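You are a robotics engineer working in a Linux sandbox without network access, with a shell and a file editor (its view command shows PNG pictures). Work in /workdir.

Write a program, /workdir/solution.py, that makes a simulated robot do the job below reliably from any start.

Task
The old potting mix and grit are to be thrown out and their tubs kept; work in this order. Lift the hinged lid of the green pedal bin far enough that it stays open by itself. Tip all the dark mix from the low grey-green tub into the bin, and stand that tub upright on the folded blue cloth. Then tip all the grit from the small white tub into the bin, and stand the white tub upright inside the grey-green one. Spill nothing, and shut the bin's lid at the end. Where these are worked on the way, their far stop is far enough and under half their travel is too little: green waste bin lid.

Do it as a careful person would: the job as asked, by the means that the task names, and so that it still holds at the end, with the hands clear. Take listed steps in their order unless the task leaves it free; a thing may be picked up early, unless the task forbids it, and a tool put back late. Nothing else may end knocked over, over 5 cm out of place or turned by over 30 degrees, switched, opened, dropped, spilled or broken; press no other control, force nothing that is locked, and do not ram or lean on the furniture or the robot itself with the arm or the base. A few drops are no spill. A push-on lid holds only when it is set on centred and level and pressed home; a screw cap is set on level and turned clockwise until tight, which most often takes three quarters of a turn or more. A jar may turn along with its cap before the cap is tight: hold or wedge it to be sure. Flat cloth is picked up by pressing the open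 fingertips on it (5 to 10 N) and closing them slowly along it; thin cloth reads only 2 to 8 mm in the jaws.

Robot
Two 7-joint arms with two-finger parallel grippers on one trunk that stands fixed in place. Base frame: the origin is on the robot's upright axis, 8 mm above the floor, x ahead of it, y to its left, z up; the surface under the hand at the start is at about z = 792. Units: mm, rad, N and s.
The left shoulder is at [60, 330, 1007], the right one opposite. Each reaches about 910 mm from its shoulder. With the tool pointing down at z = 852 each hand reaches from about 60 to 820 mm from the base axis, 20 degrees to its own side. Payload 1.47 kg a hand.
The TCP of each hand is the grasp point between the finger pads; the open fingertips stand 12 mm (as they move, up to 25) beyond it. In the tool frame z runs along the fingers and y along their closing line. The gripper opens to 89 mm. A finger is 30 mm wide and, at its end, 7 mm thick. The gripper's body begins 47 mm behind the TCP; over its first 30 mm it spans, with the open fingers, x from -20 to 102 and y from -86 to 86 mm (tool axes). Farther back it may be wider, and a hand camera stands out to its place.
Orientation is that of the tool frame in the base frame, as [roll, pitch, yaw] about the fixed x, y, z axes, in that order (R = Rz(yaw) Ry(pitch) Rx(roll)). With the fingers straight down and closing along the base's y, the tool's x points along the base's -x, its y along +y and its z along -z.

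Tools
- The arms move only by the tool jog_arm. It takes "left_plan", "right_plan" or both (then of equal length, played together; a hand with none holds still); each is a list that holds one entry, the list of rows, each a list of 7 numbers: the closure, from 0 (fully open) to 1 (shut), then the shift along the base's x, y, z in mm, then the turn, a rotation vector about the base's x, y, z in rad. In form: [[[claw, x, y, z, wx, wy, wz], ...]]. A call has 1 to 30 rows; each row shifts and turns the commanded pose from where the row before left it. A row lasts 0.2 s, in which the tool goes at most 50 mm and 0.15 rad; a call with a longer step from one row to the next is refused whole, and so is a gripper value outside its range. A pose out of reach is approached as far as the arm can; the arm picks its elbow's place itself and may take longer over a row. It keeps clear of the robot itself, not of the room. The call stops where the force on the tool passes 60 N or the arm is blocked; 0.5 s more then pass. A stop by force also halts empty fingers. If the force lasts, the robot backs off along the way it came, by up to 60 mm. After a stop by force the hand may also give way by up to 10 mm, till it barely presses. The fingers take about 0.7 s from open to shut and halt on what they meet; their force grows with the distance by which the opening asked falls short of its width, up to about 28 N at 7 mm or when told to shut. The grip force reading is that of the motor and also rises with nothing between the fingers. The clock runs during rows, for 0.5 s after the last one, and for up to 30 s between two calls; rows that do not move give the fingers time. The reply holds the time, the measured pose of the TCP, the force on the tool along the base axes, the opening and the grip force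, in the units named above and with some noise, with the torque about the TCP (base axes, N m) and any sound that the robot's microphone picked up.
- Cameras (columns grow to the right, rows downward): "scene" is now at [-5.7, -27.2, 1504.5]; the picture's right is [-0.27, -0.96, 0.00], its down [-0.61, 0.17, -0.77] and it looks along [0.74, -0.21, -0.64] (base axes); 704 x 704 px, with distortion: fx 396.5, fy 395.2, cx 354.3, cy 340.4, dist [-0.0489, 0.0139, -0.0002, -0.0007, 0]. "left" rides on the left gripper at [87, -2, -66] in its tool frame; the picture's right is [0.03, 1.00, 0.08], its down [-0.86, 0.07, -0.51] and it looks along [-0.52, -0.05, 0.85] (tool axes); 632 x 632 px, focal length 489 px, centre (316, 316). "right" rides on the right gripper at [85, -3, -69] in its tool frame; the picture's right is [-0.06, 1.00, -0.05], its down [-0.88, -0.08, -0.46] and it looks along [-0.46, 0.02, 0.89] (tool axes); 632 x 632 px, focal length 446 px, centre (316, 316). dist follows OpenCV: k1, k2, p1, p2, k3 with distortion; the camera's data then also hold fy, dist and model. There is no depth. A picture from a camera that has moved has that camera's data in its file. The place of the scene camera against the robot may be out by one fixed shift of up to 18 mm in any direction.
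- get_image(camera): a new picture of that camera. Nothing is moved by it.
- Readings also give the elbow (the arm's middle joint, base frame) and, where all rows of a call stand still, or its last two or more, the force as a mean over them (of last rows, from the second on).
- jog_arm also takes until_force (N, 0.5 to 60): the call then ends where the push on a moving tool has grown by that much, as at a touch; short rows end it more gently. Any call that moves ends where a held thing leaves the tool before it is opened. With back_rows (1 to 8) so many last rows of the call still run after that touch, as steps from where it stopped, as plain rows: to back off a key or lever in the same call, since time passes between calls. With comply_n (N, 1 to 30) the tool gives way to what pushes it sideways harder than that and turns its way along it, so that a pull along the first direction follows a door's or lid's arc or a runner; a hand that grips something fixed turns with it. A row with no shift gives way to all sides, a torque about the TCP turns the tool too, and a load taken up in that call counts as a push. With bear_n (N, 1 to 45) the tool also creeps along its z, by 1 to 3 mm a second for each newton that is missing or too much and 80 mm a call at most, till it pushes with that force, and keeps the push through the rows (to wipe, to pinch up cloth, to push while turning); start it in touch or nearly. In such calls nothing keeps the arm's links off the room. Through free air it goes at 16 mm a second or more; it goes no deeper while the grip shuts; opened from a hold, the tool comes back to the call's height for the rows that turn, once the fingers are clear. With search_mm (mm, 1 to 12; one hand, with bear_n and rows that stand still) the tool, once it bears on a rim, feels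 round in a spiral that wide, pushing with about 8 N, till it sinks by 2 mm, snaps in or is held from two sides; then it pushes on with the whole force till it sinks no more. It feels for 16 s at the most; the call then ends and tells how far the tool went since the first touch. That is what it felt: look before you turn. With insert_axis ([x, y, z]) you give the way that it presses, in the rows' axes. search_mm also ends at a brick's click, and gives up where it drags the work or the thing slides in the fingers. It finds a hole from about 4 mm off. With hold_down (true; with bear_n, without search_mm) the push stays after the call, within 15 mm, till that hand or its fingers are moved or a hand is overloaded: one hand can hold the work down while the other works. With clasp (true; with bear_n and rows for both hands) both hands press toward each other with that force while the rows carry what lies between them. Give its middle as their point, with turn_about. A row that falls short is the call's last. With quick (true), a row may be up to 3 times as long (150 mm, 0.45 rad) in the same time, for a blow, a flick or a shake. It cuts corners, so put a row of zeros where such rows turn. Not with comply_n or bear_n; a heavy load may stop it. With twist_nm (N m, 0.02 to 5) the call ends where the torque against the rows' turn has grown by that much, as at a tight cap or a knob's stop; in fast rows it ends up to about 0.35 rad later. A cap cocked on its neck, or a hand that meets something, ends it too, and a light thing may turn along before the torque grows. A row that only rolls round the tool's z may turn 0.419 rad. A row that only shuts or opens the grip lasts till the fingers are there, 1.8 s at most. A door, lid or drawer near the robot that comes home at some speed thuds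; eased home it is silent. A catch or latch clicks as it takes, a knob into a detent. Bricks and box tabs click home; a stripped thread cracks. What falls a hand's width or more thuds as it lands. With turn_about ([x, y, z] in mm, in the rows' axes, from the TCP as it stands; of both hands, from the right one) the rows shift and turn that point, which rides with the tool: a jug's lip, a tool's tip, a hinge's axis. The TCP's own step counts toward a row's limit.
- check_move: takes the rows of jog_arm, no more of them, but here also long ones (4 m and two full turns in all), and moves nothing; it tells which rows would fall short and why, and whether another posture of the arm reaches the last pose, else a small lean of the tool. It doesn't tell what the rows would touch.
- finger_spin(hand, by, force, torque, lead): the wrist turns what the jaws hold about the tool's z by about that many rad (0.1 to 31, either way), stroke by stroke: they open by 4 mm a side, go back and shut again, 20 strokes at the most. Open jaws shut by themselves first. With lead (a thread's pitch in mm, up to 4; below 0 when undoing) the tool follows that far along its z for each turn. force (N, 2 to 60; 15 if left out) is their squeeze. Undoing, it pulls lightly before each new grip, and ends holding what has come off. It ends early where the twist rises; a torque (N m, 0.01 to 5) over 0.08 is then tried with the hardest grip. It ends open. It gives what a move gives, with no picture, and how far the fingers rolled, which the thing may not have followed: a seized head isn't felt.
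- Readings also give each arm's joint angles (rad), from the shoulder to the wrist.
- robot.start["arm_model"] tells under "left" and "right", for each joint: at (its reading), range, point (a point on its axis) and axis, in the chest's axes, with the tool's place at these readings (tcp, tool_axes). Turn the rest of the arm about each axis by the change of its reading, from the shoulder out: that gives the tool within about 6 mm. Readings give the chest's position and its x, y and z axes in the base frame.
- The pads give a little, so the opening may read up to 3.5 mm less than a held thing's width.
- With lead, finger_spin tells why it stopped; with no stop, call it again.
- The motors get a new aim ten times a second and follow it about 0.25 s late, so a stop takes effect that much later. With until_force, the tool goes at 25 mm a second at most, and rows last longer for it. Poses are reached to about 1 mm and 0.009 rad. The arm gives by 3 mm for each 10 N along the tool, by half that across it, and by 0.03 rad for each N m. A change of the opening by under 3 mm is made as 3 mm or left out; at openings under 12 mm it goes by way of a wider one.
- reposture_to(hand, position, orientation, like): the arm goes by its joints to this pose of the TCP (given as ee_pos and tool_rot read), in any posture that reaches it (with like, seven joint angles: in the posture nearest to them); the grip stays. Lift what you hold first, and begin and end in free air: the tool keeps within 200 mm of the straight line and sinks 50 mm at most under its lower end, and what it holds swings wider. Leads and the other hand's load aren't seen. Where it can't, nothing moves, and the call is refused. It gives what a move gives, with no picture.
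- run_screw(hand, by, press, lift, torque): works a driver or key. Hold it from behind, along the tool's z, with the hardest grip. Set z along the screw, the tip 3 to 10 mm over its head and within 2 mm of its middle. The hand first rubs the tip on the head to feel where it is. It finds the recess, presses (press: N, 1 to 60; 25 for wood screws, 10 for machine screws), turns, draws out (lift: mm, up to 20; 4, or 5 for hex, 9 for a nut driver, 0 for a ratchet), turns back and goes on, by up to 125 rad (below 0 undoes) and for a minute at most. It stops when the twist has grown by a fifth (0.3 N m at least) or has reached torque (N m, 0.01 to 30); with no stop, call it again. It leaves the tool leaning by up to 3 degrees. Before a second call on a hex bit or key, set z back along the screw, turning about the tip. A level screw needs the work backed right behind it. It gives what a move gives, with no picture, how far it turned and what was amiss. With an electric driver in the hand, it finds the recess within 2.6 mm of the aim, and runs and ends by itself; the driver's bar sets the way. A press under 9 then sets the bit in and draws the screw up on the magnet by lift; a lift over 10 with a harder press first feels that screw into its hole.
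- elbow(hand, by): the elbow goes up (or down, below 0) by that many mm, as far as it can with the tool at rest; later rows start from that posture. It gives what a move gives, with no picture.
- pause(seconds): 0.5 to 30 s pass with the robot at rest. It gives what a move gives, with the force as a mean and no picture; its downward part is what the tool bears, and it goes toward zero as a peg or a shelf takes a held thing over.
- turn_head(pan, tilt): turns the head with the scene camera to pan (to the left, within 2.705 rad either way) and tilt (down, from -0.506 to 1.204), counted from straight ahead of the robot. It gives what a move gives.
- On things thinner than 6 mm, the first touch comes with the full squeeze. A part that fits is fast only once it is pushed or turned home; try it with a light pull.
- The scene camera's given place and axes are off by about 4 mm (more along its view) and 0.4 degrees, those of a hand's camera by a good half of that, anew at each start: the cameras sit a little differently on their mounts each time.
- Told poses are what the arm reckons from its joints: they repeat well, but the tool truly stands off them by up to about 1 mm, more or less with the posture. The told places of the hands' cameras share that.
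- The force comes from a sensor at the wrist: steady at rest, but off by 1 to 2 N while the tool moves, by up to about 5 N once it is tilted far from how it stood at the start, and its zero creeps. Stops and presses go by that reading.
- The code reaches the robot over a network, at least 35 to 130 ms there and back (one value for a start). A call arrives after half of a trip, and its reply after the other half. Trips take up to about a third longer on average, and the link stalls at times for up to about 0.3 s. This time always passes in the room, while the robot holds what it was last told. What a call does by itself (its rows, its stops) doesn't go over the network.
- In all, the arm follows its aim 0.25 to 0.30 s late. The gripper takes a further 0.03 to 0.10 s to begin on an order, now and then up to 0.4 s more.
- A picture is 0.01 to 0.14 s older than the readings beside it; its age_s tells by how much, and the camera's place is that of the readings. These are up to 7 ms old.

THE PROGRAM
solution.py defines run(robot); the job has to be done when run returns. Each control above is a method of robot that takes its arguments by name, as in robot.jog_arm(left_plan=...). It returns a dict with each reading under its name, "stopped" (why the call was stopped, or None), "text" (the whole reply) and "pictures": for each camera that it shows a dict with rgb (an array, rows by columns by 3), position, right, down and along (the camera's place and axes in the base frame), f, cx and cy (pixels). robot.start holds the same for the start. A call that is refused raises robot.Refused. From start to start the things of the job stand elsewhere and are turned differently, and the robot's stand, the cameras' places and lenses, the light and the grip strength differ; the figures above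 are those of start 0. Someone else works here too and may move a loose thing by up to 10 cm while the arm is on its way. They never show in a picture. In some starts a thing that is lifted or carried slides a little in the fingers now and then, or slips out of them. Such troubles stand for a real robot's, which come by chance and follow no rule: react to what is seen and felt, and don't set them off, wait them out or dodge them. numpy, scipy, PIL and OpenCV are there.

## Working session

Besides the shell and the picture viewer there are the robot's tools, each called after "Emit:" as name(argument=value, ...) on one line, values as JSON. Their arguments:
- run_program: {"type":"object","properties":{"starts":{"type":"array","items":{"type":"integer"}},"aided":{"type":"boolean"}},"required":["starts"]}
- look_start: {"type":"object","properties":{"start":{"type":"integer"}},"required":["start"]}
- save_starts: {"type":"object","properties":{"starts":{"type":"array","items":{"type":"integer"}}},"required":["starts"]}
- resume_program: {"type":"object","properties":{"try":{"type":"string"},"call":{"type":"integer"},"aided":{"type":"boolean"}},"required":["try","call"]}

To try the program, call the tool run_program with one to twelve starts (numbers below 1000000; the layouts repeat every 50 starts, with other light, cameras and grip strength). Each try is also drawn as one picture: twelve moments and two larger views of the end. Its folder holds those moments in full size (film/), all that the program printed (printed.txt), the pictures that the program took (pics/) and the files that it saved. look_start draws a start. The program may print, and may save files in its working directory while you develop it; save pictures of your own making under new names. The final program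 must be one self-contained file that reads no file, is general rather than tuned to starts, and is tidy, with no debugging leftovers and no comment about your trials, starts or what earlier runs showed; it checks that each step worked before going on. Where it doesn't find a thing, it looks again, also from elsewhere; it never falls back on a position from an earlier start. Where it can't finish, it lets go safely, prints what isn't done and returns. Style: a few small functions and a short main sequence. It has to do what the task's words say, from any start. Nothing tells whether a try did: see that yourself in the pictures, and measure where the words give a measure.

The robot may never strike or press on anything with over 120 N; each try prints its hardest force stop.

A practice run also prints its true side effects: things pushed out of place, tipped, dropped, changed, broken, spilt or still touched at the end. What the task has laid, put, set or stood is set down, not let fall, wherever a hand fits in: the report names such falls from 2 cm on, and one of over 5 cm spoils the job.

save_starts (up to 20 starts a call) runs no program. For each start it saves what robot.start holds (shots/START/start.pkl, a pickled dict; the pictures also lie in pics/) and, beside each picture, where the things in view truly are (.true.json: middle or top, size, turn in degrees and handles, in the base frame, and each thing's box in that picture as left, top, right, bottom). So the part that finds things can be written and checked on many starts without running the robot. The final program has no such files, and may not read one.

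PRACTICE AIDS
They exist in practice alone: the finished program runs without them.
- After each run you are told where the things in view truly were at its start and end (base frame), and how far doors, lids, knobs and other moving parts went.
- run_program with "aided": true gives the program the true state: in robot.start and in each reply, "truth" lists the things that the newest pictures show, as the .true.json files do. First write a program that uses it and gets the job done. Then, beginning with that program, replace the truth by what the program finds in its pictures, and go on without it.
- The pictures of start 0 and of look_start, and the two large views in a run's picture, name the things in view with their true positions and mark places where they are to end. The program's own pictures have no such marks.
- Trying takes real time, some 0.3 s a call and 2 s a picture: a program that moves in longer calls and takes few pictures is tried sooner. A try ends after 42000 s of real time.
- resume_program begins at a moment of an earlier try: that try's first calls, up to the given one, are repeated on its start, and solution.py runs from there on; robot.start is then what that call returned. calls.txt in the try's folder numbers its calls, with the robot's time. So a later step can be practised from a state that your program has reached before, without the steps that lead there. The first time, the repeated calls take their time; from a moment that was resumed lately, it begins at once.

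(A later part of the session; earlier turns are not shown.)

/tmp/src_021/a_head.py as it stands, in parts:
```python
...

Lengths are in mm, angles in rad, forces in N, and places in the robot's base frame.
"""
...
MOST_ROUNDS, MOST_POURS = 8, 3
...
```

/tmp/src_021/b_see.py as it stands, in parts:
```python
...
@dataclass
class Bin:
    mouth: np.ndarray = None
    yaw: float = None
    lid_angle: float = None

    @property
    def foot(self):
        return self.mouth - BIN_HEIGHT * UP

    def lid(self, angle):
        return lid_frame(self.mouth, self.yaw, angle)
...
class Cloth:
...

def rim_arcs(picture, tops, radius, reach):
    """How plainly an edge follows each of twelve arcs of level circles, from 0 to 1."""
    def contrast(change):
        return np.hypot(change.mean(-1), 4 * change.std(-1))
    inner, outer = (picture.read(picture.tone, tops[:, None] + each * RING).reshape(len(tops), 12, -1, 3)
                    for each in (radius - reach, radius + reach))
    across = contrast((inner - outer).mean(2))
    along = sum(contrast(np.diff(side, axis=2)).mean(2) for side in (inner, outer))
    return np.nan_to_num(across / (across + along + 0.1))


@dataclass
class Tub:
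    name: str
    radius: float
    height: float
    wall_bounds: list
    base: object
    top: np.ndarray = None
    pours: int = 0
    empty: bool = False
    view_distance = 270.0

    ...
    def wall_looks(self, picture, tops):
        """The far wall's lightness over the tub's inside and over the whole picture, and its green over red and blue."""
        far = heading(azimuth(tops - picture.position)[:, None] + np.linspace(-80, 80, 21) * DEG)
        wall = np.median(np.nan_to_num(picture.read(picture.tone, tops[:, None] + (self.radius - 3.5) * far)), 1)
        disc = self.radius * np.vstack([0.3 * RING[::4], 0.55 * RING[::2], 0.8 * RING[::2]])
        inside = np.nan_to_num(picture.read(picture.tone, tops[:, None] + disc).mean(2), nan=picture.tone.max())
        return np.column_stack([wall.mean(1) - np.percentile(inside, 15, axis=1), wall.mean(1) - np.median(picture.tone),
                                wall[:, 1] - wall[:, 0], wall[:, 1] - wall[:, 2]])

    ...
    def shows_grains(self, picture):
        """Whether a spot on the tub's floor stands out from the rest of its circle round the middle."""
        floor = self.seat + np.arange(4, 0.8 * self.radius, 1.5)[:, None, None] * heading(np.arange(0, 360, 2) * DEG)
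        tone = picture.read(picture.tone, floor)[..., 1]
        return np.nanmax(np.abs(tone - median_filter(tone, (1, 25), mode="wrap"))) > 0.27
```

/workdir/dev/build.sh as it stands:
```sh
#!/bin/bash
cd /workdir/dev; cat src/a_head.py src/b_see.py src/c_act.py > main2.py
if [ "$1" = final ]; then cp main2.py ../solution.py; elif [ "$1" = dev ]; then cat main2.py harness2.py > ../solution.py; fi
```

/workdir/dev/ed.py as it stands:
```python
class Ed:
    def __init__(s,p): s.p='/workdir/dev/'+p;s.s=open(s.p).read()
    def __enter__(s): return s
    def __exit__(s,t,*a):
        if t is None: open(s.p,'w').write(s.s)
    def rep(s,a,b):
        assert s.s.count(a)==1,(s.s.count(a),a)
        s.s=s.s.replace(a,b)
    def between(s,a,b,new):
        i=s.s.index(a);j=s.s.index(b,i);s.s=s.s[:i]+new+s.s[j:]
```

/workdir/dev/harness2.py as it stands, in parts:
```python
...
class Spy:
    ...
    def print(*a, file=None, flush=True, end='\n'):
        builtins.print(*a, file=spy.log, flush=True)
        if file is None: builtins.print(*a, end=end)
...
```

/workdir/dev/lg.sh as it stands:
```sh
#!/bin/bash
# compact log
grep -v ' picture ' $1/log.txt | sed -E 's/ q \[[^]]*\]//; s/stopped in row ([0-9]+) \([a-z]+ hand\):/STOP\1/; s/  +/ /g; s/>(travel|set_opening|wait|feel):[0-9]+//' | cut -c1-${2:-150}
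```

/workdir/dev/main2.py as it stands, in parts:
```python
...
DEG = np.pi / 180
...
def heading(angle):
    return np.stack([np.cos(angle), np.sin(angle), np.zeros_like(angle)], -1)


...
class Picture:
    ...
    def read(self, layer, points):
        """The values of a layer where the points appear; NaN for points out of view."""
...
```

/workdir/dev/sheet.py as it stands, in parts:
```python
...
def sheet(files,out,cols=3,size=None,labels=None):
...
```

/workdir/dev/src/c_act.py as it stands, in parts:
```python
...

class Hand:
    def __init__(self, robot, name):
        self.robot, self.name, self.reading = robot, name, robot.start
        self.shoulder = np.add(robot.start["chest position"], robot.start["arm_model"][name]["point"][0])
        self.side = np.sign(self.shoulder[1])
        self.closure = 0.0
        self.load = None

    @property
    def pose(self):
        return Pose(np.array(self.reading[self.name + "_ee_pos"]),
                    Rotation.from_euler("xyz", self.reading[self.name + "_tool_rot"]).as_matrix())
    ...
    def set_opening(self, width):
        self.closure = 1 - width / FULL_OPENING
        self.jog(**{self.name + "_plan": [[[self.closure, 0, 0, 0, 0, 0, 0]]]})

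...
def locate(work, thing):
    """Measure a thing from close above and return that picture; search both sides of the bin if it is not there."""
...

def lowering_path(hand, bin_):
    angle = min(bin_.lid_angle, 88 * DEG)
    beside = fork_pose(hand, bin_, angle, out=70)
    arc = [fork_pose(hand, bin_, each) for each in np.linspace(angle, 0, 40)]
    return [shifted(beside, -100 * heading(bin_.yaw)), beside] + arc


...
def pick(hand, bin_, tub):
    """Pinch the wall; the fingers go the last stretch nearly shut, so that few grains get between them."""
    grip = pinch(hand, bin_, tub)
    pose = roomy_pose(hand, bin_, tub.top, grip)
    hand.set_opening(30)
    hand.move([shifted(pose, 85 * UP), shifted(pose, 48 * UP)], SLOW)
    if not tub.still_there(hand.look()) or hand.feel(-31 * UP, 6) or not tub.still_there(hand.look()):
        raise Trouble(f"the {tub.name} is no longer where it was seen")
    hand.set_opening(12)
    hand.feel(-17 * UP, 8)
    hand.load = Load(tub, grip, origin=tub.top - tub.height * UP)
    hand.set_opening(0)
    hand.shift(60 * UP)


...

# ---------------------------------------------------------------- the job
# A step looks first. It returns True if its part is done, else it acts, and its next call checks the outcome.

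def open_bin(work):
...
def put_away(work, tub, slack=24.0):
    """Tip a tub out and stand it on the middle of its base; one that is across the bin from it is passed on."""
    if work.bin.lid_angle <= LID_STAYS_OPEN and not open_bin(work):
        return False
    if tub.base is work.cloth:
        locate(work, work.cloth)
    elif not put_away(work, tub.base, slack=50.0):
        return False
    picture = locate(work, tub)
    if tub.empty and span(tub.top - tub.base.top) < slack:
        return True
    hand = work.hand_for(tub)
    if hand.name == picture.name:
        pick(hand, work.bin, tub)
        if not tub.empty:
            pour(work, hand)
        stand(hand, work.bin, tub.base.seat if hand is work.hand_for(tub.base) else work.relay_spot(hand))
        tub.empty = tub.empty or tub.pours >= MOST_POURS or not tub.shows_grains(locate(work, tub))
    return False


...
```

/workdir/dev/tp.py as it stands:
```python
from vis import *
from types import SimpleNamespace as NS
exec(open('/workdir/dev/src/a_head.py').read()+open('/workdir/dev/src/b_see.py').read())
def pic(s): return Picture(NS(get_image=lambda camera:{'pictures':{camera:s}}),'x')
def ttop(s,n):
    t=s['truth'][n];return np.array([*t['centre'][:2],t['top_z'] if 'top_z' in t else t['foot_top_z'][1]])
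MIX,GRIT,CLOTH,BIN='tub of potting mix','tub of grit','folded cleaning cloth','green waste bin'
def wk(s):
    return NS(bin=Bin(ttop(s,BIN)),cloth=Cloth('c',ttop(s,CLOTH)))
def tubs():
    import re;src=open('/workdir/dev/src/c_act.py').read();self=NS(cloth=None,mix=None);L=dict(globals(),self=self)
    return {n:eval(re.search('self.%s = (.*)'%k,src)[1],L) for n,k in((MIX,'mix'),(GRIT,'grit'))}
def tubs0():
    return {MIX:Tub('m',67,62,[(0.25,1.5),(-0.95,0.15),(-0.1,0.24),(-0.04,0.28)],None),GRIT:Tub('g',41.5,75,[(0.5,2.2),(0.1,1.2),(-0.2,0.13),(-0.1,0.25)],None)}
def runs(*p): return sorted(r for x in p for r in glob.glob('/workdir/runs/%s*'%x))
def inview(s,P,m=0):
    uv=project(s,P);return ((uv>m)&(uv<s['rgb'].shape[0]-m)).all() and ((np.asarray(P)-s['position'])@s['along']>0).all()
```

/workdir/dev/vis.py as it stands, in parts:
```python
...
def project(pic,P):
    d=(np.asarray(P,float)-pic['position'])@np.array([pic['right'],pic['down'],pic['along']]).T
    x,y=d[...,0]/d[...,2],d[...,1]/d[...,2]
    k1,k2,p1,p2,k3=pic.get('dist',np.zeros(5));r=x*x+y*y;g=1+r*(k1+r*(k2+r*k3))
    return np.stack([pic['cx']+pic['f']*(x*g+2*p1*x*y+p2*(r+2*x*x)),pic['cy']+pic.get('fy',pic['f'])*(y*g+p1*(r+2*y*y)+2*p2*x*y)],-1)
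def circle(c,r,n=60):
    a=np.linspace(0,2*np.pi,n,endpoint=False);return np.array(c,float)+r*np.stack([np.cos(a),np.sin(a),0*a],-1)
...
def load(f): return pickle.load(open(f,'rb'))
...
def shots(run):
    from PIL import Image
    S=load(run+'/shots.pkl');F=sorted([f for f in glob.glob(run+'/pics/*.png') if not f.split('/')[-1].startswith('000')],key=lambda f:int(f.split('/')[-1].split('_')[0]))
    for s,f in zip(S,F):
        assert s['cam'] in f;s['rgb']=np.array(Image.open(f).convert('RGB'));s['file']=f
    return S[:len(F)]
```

```bash
cd /workdir/dev; python /tmp/rel.py 022 | sed -n '1,3p;10,12p'; for s in 84 110 121; do echo == $s; grep 'Bin find' ../runs/022_start$s/log.txt | cut -c14-100 | tail -5; done; cat > t9.py <<'E'
from tp import *
import re
ims=[];lab=[]
for r in runs(*sys.argv[2:]):
    S=shots(r)
    for l in open(r+'/log.txt'):
        m=re.search(r' picture (\d+)',l)
        if m: i=int(m[1])
        if 'sighting' in l: n=GRIT if 'white' in l else MIX
        if 'shows_grains (np.False_' in l and n==eval(sys.argv[1]):
            s=S[i];t=tubs()[n];uv=project(s,circle(ttop(s,n),t.radius));a=np.maximum(uv.min(0)-4,0).astype(int);b=(uv.max(0)+4).astype(int)
            im=s['rgb'][a[1]:b[1],a[0]:b[0]];ims.append(cv2.resize(np.uint8(255*(im/255.)**.6),(240,240)));lab.append(r.split('/')[-1])
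sheet(ims,'/tmp/a.png',9,190,lab)
E
python t9.py MIX 014 015 022; cp /tmp/a.png /tmp/b.png; python t9.py GRIT 014 015 022
```

```text
gri 24 [array([1. , 2.2, 5.1, 6. ]), array([0., 0., 0., 0.])]
   022_start113 153 R 6.8 [-0.1  0.2  2.7] 2.0 40 48.0 [6. 0. 3. 3.] [0. 0. 0. 0.]
   022_start85 190 R 7.6 [ 0.6 -0.7  2.4] 13.0 38 36.0 [ -2.   1.  -6. -12.] [0. 0. 0. 0.]
   022_start101 179 L 9.7 [-0.1 -1.  -0.5] 2.0 36 34.0 [ 1.  2. -2. -2.] [0. 0. 0. 0.]
   022_start101 211 R 9.7 [-0.3 -1.3  2.8] 1.0 36 34.0 [0. 0. 0. 0.] [0. 0. 0. 0.]
   022_start104 158 L 8.6 [0.1 0.  1. ] 1.0 36 32.0 [0. 0. 0. 0.] [0. 0. 0. 0.]
== 84
 (True, array([-2.21,  0.78,  2.95]), -0.4, 0.2)
 (True, array([-9.01, -1.49,  7.33]), -3.1, 1.4)
 (True, array([-2.7 ,  1.07,  3.32]), 0.7, -0.2)
 (True, array([-2.26,  0.67,  3.27]), 0.7, -0.6)
 (True, array([-2.58,  0.08,  3.21]), -1.0, 0.1)
== 110
 (True, array([-4.51, -1.69,  6.24]), 0.4, -0.2)
 (True, array([-5.6 , -0.13,  8.69]), 0.3, 0.1)
 (True, array([-3.08, -1.34,  3.6 ]), 0.5, 0.4)
 (True, array([-3.27, -1.2 ,  3.74]), 0.5, 0.6)
 (True, array([-3.77, -2.  ,  5.77]), -0.0, -0.2)
== 121
 (True, array([-2.49,  2.85,  0.2 ]), 0.1, 1.8)
 (True, array([-1.86,  3.31, -0.2 ]), 0.2, 1.8)
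 (True, array([-1.77,  3.8 ,  9.16]), 0.9, 1.4)
 (True, array([-3.01,  1.46,  4.72]), 1.6, 2.4)
 (True, array([-2.71,  3.19, -0.29]), 0.1, 2.2)
```

View /tmp/b.png

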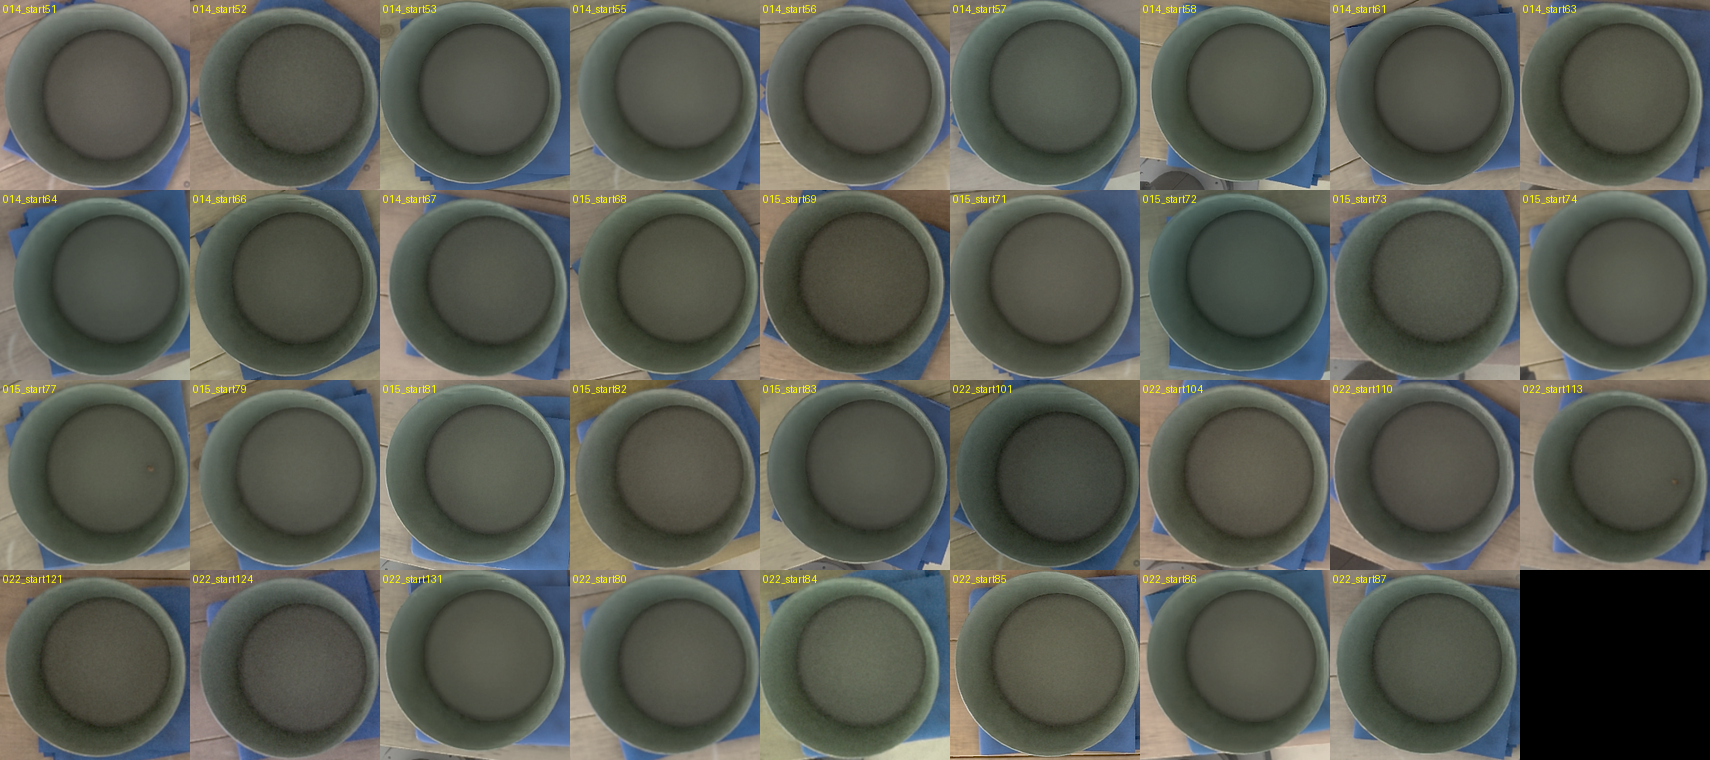

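View /tmp/a.png

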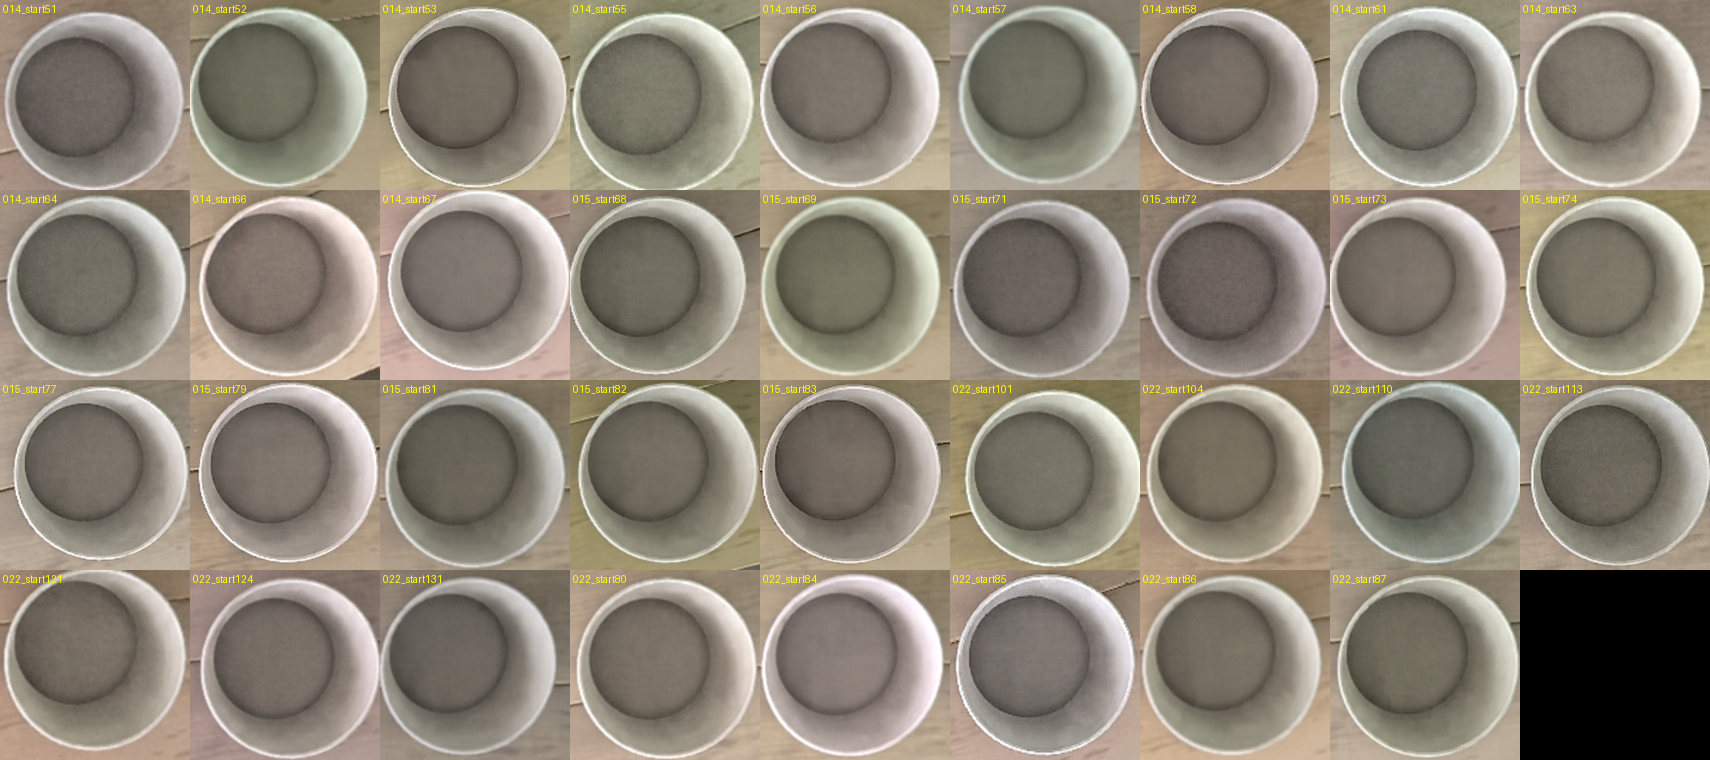

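```bash
cd /workdir/dev; grep '\* tub of grit' ../runs/022_start113/log.txt | tail -4; cat > t10.py <<'E'
from tp import *
import re
from scipy.ndimage import gaussian_filter
O=[]
for r in runs('011','012','013','014','015','022'):
    S=shots(r)
    for l in open(r+'/log.txt'):
        m=re.search(r' picture (\d+)',l)
        if m: i=int(m[1])
        if 'Tub sighting' in l: n=GRIT if 'white' in l else MIX;e=eval(re.search(r'array\((.*\])',l)[1]) if 'array' in l else 0
        if 'shows_grains' in l:
            s=S[i];t=tubs()[n];t.top=ttop(s,n)+e;P=pic(s)
            floor = t.seat + np.arange(4, 0.8 * t.radius, 1.5)[:, None, None] * heading(np.arange(0, 360, 2) * DEG)
            tone=P.read(P.tone,floor);d=tone-median_filter(tone,(1,25,1),mode='wrap')
            O.append((n,r.split('/')[-1],i,'True' in l or (n==MIX and r.endswith(('015_start77','022_start113'))),d))
pickle.dump(O,open('/tmp/gr.pkl','wb'))
E
python t10.py; cat > t11.py <<'E'
from tp import *
O=load('/tmp/gr.pkl');np.set_printoptions(precision=2,linewidth=200)
bl=lambda d,k:cv2.blur(d,k)
con=lambda c,w:np.hypot(c.mean(-1),w*c.std(-1))
F=dict(g=lambda d:abs(d[...,1]),r=lambda d:abs(d[...,0]),all=lambda d:abs(d),c4=lambda d:con(d,4),c4b=lambda d:con(bl(d,(3,3)),4),bc4=lambda d:bl(con(d,4),(3,3)),bc45=lambda d:bl(con(d,4),(5,5)),rgb=lambda d:bl(d[...,0]-d[...,1],(3,3)))
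for n in(MIX,GRIT):
    print(n)
    for k,f in F.items():
        print(' ',k,'grain',np.sort([np.nanmax(f(o[4])) for o in O if o[0]==n and o[3]])[:6],'clean',np.sort([np.nanmax(f(o[4])) for o in O if o[0]==n and not o[3]])[[30,-12,-6,-4,-3,-2,-1]])
E
python t11.py
```

```text
       * tub of grit [ 455. -157.  857.    2.]
       * tub of grit [ 461. -157.  860.    5.]
       * tub of grit [ 461. -155.  860.    5.]
       * tub of grit [ 463. -137.  857.    1.]
tub of potting mix
  g grain [0.15 0.17 0.36 0.4  0.45 0.5 ] clean [0.06 0.08 0.09 0.1  0.1  0.14 0.16]
  r grain [0.24 0.25 0.3  0.3  0.35 0.39] clean [0.06 0.08 0.1  0.1  0.1  0.12 0.38]
  all grain [0.29 0.3  0.36 0.45 0.49 0.51] clean [0.08 0.1  0.11 0.12 0.12 0.2  0.38]
  c4 grain [0.37 0.43 0.5  0.52 0.53 0.55] clean [0.08 0.11 0.13 0.14 0.15 0.21 0.57]
  c4b grain [0.27 0.31 0.37 0.39 0.4  0.4 ] clean [0.05 0.06 0.07 0.08 0.08 0.13 0.44]
  bc4 grain [0.27 0.32 0.4  0.4  0.4  0.41] clean [0.05 0.07 0.08 0.09 0.09 0.15 0.45]
  bc45 grain [0.2  0.21 0.21 0.22 0.23 0.24] clean [0.04 0.05 0.06 0.06 0.07 0.1  0.28]
  rgb grain [0.03 0.04 0.06 0.06 0.07 0.07] clean [0.02 0.02 0.03 0.03 0.03 0.03 0.18]
tub of grit
  g grain [0.37] clean [0.09 0.12 0.15 0.16 0.17 0.17 0.22]
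  r grain [0.31] clean [0.09 0.12 0.14 0.15 0.15 0.16 0.21]
  all grain [0.48] clean [0.1  0.13 0.16 0.17 0.17 0.2  0.25]
  c4 grain [0.47] clean [0.1  0.13 0.15 0.16 0.17 0.2  0.24]
  c4b grain [0.26] clean [0.07 0.1  0.11 0.12 0.12 0.13 0.14]
  bc4 grain [0.26] clean [0.07 0.1  0.12 0.12 0.12 0.13 0.14]
  bc45 grain [0.15] clean [0.06 0.08 0.1  0.1  0.1  0.11 0.12]
  rgb grain [0.04] clean [0.01 0.02 0.02 0.02 0.02 0.03 0.03]
```

```bash
cd /workdir/dev; python - <<'E'
from ed import Ed
with Ed('src/b_see.py') as e:
    e.rep('''    def contrast(change):
        return np.hypot(change.mean(-1), 4 * change.std(-1))
''','')
    e.rep('''def rim_arcs(''','''def contrast(change):
    """How striking a change of tone is; hue counts for more than lightness."""
    return np.hypot(change.mean(-1), 4 * change.std(-1))


def rim_arcs(''')
    e.rep('''        tone = picture.read(picture.tone, floor)[..., 1]
        return np.nanmax(np.abs(tone - median_filter(tone, (1, 25), mode="wrap"))) > 0.27''','''        tone = picture.read(picture.tone, floor)
        return np.nanmax(contrast(tone - median_filter(tone, (1, 25, 1), mode="wrap"))) > 0.27''')
E
./lg.sh ../runs/022_start113 170 | sed -n '/^140 /,/^172 /p' | cut -c1-140; python - <<'E'
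import pickle,numpy as np
for o in pickle.load(open('/tmp/gr.pkl','rb')):
    v=np.nanmax(np.hypot(o[4].mean(-1),4*o[4].std(-1)))
    if not o[3] and v>.2: print(o[:3],v)
E
```

```text
140 t232 put_away:702>pick:620 R [382. 318. 921.] F [-0.1 0.6 -0.3] w 29.5 
 # Tub still_there (np.True_, 0.84)
142 t235 put_away:702>pick:621 R [383. 318. 889.] F [0. 0.6 0.2] w 29.5 
 # Tub still_there (np.True_, 0.84)
144 t236 put_away:702>pick:623 R [383. 318. 889.] F [-0.1 0.4 0.6] w 11.5 
145 t238 put_away:702>pick:624 R [383. 318. 889.] F [0.2 0.5 1.2] w 11.5 STOP6 the force on the tool changed by as much as was asked; the 
146 t239 put_away:702>pick:626 R [383. 318. 889.] F [0.1 0.6 2.5] w 6.8 
 * tub of grit [421. 306. 840. 2.]
 * INHAND right tub of grit [-24. 39. 43.] w 6.8 put_away:702>pick:626
148 t241 put_away:702>pick:627 R [383. 318. 948.] F [ 0. 0.4 -0.3] w 6.8 
 * tub of grit [421. 305. 900. 2.]
150 t246 put_away:705>stand:669 R [ 430. -127. 1005.] F [-0.1 0.7 -0.2] w 6.8 
 * tub of grit [ 455. -158. 956. 2.]
151 t253 put_away:705>stand:670 R [ 430. -126. 930.] F [-0.1 0.3 0. ] w 6.8 
 * tub of grit [ 455. -157. 881. 2.]
 * INHAND right tub of potting mix [-45. 29. 66.] w 6.8 put_away:705>stand:670
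152 t256 put_away:705>stand:670 R [ 430. -126. 905.] F [-0.1 0.2 2.7] w 6.8 STOP14 the force on the tool changed by as much as was asked; th
 * tub of potting mix [ 449. -150. 846. 1.]
 * tub of grit [ 455. -157. 857. 2.]
 * folded cleaning cloth [ 439. -160. 809. 0.]
 * INHAND right tub of potting mix [-31. 30. 51.] w 6.8 put_away:705>stand:670
153 t258 put_away:705>stand:674 R [ 430. -126. 905.] F [0. 0.4 0.1] w 22.0 
 * tub of grit [ 461. -157. 860. 5.]
155 t263 put_away:705>stand:675 R [ 430. -126. 965.] F [ 0. 0.4 -0.4] w 22.0 
157 t266 put_away:694>locate:503>view:487 R [ 448. -196. 1205.] F [0. 0.6 0.1] w 88.7 
 * tub of grit [ 461. -155. 860. 5.]
 # Cloth sighting ('blue cloth', 0.82, array([-0.78, 3.28, 1.13]))
160 t268 put_away:697>locate:503>view:487 R [ 435. -199. 1058.] F [0.3 1.1 0.2] w 88.7 
 # Tub sighting ('grey-green tub', 0.18, array([ 1.81, -3.73, 4.13]))
163 t269 put_away:697>locate:503>view:487 R [ 434. -200. 1074.] F [-0.4 0.3 -0.5] w 88.7 
 * tub of grit [ 463. -137. 857. 1.]
 # Tub sighting ('white tub', 0.31, array([ 0.41, -1.74, 1.13]))
165 t273 shut_bin:711>see_bin:472>rest:408 R [ 233. -177. 1328.] F [-0.2 0.7 -0.3] w 88.7 
166 t274 see_bin:472>rest:409 R [ 233. -177. 1328.] F [-0.1 0.8 -0.4] w 88.7 
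 # Bin find (True, array([-0.85, -2.75, 1.3 ]), 0.1, -1.0)
171 t276 lower_lid:594>approach_lid:565 L [ 274. 245. 1328.] F [-0.7 -1. 0.3] w 57.6 
173 t280 shut_bin:714>lower_lid:594>approach_lid:566 L [ 558. 300. 1296.] F [-0.2 -1.9 0.3] w 57.6 
175 t282 shut_bin:714>lower_lid:595>swing_lid:573 L [ 653. 325. 1297.] F [-0.3 -1.6 0.1] w 57.6 
 # Bin shift (2.45, 0.62, np.float32(0.034426656))
177 t288 lower_lid:595>swing_lid:574 L [ 671. 259. 1291.] F [ 0.1 -1.2 0.2] w 57.6 
 # Bin shift (2.45, 0.59, np.float32(0.03202526))
180 t295 shut_bin:714>lower_lid:595>swing_lid:577 L [ 499. 164. 1260.] F [ 0.5 -0.3 -1.4] w 58.0 
 * green waste bin [578. 126. 974. 0.]
 * green waste bin lid [23.3]
181 t299 shut_bin:714>lower_lid:595>swing_lid:577 L [ 430. 87. 1182.] F [-0.8 -0.7 -1.1] w 58.0 
 * green waste bin lid [0.9]
182 t304 shut_bin:714>lower_lid:596 L [ 431. 87. 1136.] F [ 0.8 -2.1 1.2] w 58.0 STOP23 the force on the tool changed by as much as was aske
183 t306 shut_bin:714>lower_lid:598 L [ 372. 72. 1157.] F [ 0.3 -1.4 -0.1] w 57.6 
184 t310 shut_bin:711>see_bin:472>rest:408 L [ 273. 244. 1328.] F [-0.5 -0.5 0.5] w 57.6 
185 t311 see_bin:472>rest:409 L [ 273. 244. 1327.] F [-0.3 -0.5 0.4] w 88.4 
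 # Bin find (True, array([-1.17, -2.21, 2.73]), 0.0, -0.3)
Done.
bin=3.76 yaw=0.33 lid=0.97 shift=2.45 -body=-0.46 blue=3.63 grey=4.15 whit=4.75 -still=-0.68 follow=3.17 pours=1
('tub of potting mix', '013_start59', 18) 0.5730636
('tub of grit', '013_start62', 23) 0.2029145
('tub of grit', '014_start66', 34) 0.23657824
('tub of potting mix', '022_start121', 21) 0.21391125
```

```bash
cd /workdir/dev; grep -E 'pick:[0-9]+>feel' ../runs/0{13,14,15,22}*/log.txt | grep stopped | sed -E 's/ q \[[^]]*\]//; s/  +/ /g' | cut -c9-150; grep -E 'pick:[0-9]+>feel' ../runs/0{13,14,15,22}*/log.txt | wc -l; cat > /tmp/f3.py <<'E'
import glob,re,sys,numpy as np
O=[]
for f in sorted(g for p in sys.argv[1:] for g in glob.glob('/workdir/runs/%s*/log.txt'%p)):
    st={};ev=[]
    for l in open(f):
        m=re.match(r'\s+\* (tub of grit|tub of potting mix) \[(.*)\]',l)
        if m: st[m[1]]=np.array(m[2].split(),float)
        m=re.match(r'(\d+) t\d+ (\S+) ([LR]) \[([^]]*)\].* F \[([^]]*)\] w (\S+)',l)
        if m: ev.append([m[1],m[2],m[3],np.array(m[4].split(),float),np.array(m[5].split(),float),float(m[6]),None,l])
        if ev: ev[-1][6]=dict(st)
    cur=[]
    for e in ev:
        if re.search(r'pour:|pick:\d+$|stand:\d+$',e[1]) and 1<e[5]<15:
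            n=min(e[6],key=lambda n:np.linalg.norm(e[6][n][:3]-e[3]));cur.append((e[5],int(e[6][n][3])))
        elif cur: O.append((f.split('/')[-2],n[7:11],cur));cur=[]
for o in sorted(O,key=lambda o:min(c[0] for c in o[2]))[:6]: print(*o)
print()
for o in sorted(O,key=lambda o:-o[2][-1][1])[:4]: print(*o)
print()
for o in sorted([o for o in O if len(o[2])>4],key=lambda o:-o[2][1][1])[:4]: print(*o)
E
python /tmp/f3.py 013 014 015 022; grep -h heard ../runs/0{13,14,15,22}*/log.txt | sed -E 's/^[0-9]+ t[0-9]+ //; s/:[0-9]+//g; s/ [LR] .*heard/ /' | sort | uniq -c
```

```text
013_start25/log.txt:136 t215 put_away:671>pick:596>feel:358 R [381. 198. 900.] F [-0.4 -1. 2.4] w 11.6 stopped in row 6 (right hand): the forc
013_start60/log.txt:172 t276 put_away:671>pick:596>feel:358 R [349. 331. 897.] F [-0.4 0.1 1.1] w 11.7 stopped in row 6 (right hand): the forc
013_start62/log.txt:94 t146 put_away:671>pick:596>feel:358 L [540. 233. 896.] F [-0.1 -1.3 1. ] w 12.0 stopped in row 5 (left hand): the force
014_start51/log.txt:73 t111 put_away:694>pick:616>feel:368 R [ 903. -361. 873.] F [ 0. 2.8 -0.1] w 12.0 stopped in row 7 (right hand): the for
014_start53/log.txt:122 t190 put_away:694>pick:616>feel:368 L [422. 296. 886.] F [ 0.1 0.6 -0.3] w 12.0 stopped in row 4 (left hand): the forc
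014_start63/log.txt:182 t289 put_away:694>pick:616>feel:368 R [378. 324. 886.] F [-0.7 0. -0.3] w 12.1 stopped in row 7 (right hand): the forc
015_start74/log.txt:202 t344 put_away:694>pick:616>feel:368 R [495. 283. 896.] F [ 1.8 -0.1 0.7] w 11.6 stopped in row 6 (right hand): the for
022_start113/log.txt:145 t238 put_away:702>pick:624>feel:375 R [383. 318. 889.] F [0.2 0.5 1.2] w 11.5 stopped in row 6 (right hand): the forc
022_start121/log.txt:121 t190 put_away:702>pick:624>feel:375 L [390. 525. 888.] F [-0.3 -0.2 2.9] w 11.6 stopped in row 5 (left hand): the for
022_start131/log.txt:182 t299 put_away:702>pick:624>feel:375 R [424. 334. 894.] F [-0.3 0.2 1.8] w 11.8 stopped in row 7 (right hand): the for
350
013_start62 grit [(5.6, 5), (5.6, 5), (4.8, 44), (4.8, 120), (4.8, 131), (4.8, 2), (4.8, 9), (4.8, 9)]
022_start85 pott [(5.5, 6), (5.5, 6), (5.5, 17), (5.5, 82), (5.5, 136), (5.5, 13), (5.5, 6), (4.8, 11)]
022_start87 pott [(6.8, 6), (6.8, 6), (6.8, 18), (6.8, 81), (6.8, 135), (6.0, 17), (5.6, 9), (4.8, 14)]
013_start75 pott [(7.2, 5), (6.4, 6), (6.4, 54), (5.6, 124), (5.6, 134), (5.6, 17), (5.6, 8), (5.2, 12)]
022_start121 grit [(5.6, 1), (5.6, 4), (5.6, 10), (5.2, 77), (5.2, 133), (5.2, 6), (5.2, 3), (5.2, 4)]
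014_start66 pott [(5.3, 7), (5.3, 7), (5.3, 18), (5.3, 82), (5.3, 136), (5.3, 14), (5.3, 7), (5.3, 7)]

015_start72 grit [(9.2, 2), (9.2, 2), (8.0, 18), (7.6, 78), (7.6, 131), (7.1, 21), (7.1, 12), (6.9, 14)]
015_start81 pott [(7.6, 5), (7.6, 6), (7.2, 20), (7.2, 81), (7.2, 135), (6.8, 18), (6.8, 9), (5.8, 14)]
022_start84 grit [(10.1, 4), (8.2, 14)]
022_start87 pott [(6.8, 6), (6.8, 6), (6.8, 18), (6.8, 81), (6.8, 135), (6.0, 17), (5.6, 9), (4.8, 14)]

014_start58 pott [(7.1, 6), (6.9, 8), (6.9, 20), (6.9, 82), (6.9, 135), (6.4, 19), (6.4, 10), (6.4, 10)]
022_start85 pott [(6.9, 6), (6.4, 8), (6.4, 20), (6.4, 81), (6.4, 135), (6.4, 15), (6.4, 7), (6.4, 8)]
014_start58 grit [(8.4, 2), (8.0, 7), (8.0, 20), (8.0, 78), (8.0, 131), (8.0, 15), (8.0, 6), (7.6, 9)]
014_start66 pott [(7.3, 5), (6.4, 7), (6.4, 19), (6.4, 81), (6.4, 134), (6.4, 15), (6.4, 7), (5.9, 8)]
      1 put_away>stand : thud']
      1 shut_bin>lower_lid : thud']
      1 shut_bin>lower_lid>feel : thud']
```

```bash
cd /workdir/dev; for f in $(grep -lE 'lower_lid.*thud' ../runs/0{13,14,15,22}*/log.txt); do echo $f; ./lg.sh $(dirname $f) 230 | grep -B9 -A4 -E 'lower_lid.*thud' | sed 's/the force on the tool changed.*\[/[/'; done
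```

```text
../runs/013_start54/log.txt
 # Tub sighting ('white tub', 0.37, array([-2.24, -1.03, -2.93]))
191 t320 shut_bin:680>see_bin:454>rest:391 R [ 239. -187. 1328.] F [1.4 0.2 4.6] w 88.8 
192 t321 see_bin:454>rest:395 R [ 240. -187. 1328.] F [1.6 0.4 4.8] w 88.8 
 # Bin find (True, array([ 3.88, 1.22, -3.89]), -0.3, 3.0)
197 t323 lower_lid:566>approach_lid:547 R [ 240. -187. 1328.] F [1.5 0.5 4.5] w 58.0 
199 t327 shut_bin:683>lower_lid:566>approach_lid:548 R [ 651. -44. 1297.] F [1.5 0. 4.8] w 58.0 
201 t334 shut_bin:683>lower_lid:567 R [ 668. 35. 1296.] F [ 0.7 -1. 3.6] w 58.0 
 * green waste bin [639. 133. 979. 0.]
 * green waste bin lid [50.7]
202 t340 shut_bin:683>lower_lid:567 R [ 492. 147. 1182.] F [ 1.8 -1.1 3.1] w 58.0 ['heard: thud']
 * green waste bin lid [0.3]
203 t345 shut_bin:683>lower_lid:568 R [ 492. 147. 1140.] F [ 1.2 -1.3 6. ] w 58.5 STOP20 the force on the tool changed by as much as was asked; the 
204 t346 shut_bin:683>lower_lid:570 R [ 434. 153. 1162.] F [ 1.2 -1.4 4.2] w 58.0 
205 t350 shut_bin:680>see_bin:454>rest:391 R [ 239. -186. 1327.] F [1.7 0.7 4.6] w 58.0 
../runs/014_start66/log.txt
212 t327 shut_bin:706>lower_lid:586>approach_lid:558 R [ 526. -208. 1300.] F [ 0.7 0.2 -0.2] w 57.6 
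214 t329 shut_bin:706>lower_lid:587>swing_lid:565 R [ 620. -244. 1299.] F [0.3 0.4 0.1] w 57.6 
 # Bin shift (0.38, 0.67, np.float32(0.0026642147))
216 t336 lower_lid:587>swing_lid:566 R [ 647. -180. 1293.] F [0.4 0.4 0. ] w 57.6 
 # Bin shift (0.3, 0.67, np.float32(0.0026492802))
219 t344 shut_bin:706>lower_lid:587>swing_lid:569 R [ 484. -67. 1264.] F [-0.9 1. -0.9] w 57.6 
 * green waste bin lid [24.3]
220 t347 shut_bin:706>lower_lid:587>swing_lid:569 R [ 423. 16. 1185.] F [-0.5 0.7 -1.5] w 57.6 
 * green waste bin lid [1.8]
221 t352 shut_bin:706>lower_lid:588 R [ 424. 16. 1136.] F [0.4 0.9 1. ] w 57.6 STOP24 ['heard: thud']
 * green waste bin lid [-0.]
222 t355 shut_bin:706>lower_lid:590 R [ 368. 38. 1158.] F [0.2 0.6 0.1] w 57.6 
223 t358 shut_bin:703>see_bin:464>rest:401 R [ 257. -212. 1330.] F [ 0.2 0.7 -0.3] w 57.6 
224 t360 see_bin:464>rest:405 R [ 258. -212. 1330.] F [ 0.1 0.5 -0.2] w 88.4 
```

```bash
cd /workdir/dev; python - <<'E'
from ed import Ed
with Ed('src/c_act.py') as e:
    e.rep("    hand.set_opening(12)\n","    hand.set_opening(6 + 420 / tub.radius)  # a wall that curves more needs a wider gap\n")
    e.rep('''        tub.empty = tub.empty or tub.pours >= MOST_POURS or not tub.shows_grains(locate(work, tub))
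''','''        tub.empty = tub.empty or not needs_pouring(work, tub)
''')
    e.rep('''

# ---------------------------------------------------------------- the job''','''

def needs_pouring(work, tub):
    """Look into a tipped tub: a grain that was held between finger and wall has dropped back into it."""
    grains = tub.shows_grains(locate(work, tub))
    if grains and tub.pours >= MOST_POURS:
        print(f"The {tub.name} still shows a speck after {tub.pours} pours.")
    return grains and tub.pours < MOST_POURS


# ---------------------------------------------------------------- the job''')
    e.rep('''class Hand:
''','''class Hand:
    """One arm with its gripper, its camera and the tub that it holds."""

''')
    e.rep('''def lowering_path(hand, bin_):
''','''def lowering_path(hand, bin_):
    """From in front of the open lid to beside it, round its edge and down."""
''')
with Ed('src/b_see.py') as e:
    e.rep('''class Bin:
''','''class Bin:
    """The middle of the bin's mouth, the bearing from there to the hinge, and how far the lid is open."""
''')
    e.rep('''class Tub:
''','''class Tub:
    """A tub with the limits of its wall_looks, the thing it is to stand on, and the middle of its rim (top)."""
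''')
with Ed('src/a_head.py') as e:
    e.rep('''Lengths are in mm''','''The bin, the cloth and the tubs are found by fitting their outlines to the pictures, each just before it is needed.
A tub is carried by a pinch on its wall. The lid is pushed up by its tab and let down between parted fingers.
Lengths are in mm''')
E
./build.sh final; awk 'length>120{print FILENAME": "FNR": "length}' ../solution.py; wc -l ../solution.py; python -m pyflakes ../solution.py 2>&1 | head; python - <<'E'
import ast,re
s=open('/workdir/solution.py').read();t=ast.parse(s)
names=[n.name for n in ast.walk(t) if isinstance(n,(ast.FunctionDef,ast.ClassDef))]+[n.id for n in ast.walk(t) if isinstance(n,ast.Name) and isinstance(n.ctx,ast.Store)]+[a.name for n in ast.walk(t) if isinstance(n,ast.ImportFrom) for a in n.names]
print([n for n in set(names) if len(re.findall(r'\b%s\b'%n,s))<2], 'truth' in s, 'open(' in s)
E
```

```text
../solution.py: 285: 121
../solution.py: 290: 121
779 ../solution.py
python3.13: No module named pyflakes
['run'] False False
```

```bash
cd /workdir/dev; python - <<'E'
from ed import Ed
with Ed('src/b_see.py') as e:
    e.rep('''"""The far wall's lightness over the tub's inside and over the whole picture, and its green over red and blue."""''','''"""The far wall's lightness over the tub's inside and over the picture, and its green over red and blue."""''')
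    e.rep('''        return np.column_stack([wall.mean(1) - np.percentile(inside, 15, axis=1), wall.mean(1) - np.median(picture.tone),
                                wall[:, 1] - wall[:, 0], wall[:, 1] - wall[:, 2]])''','''        light, (red, green, blue) = wall.mean(1), wall.T
        return np.column_stack([light - np.percentile(inside, 15, axis=1), light - np.median(picture.tone),
                                green - red, green - blue])''')
E
./build.sh final; awk 'length>120{print FILENAME": "FNR": "length}' ../solution.py; md5sum ../solution.py; rm -rf /tmp/src_023; cp -r src /tmp/src_023
```

```text
c417fee1c63b934b3dfeb0926595d794  ../solution.py
```

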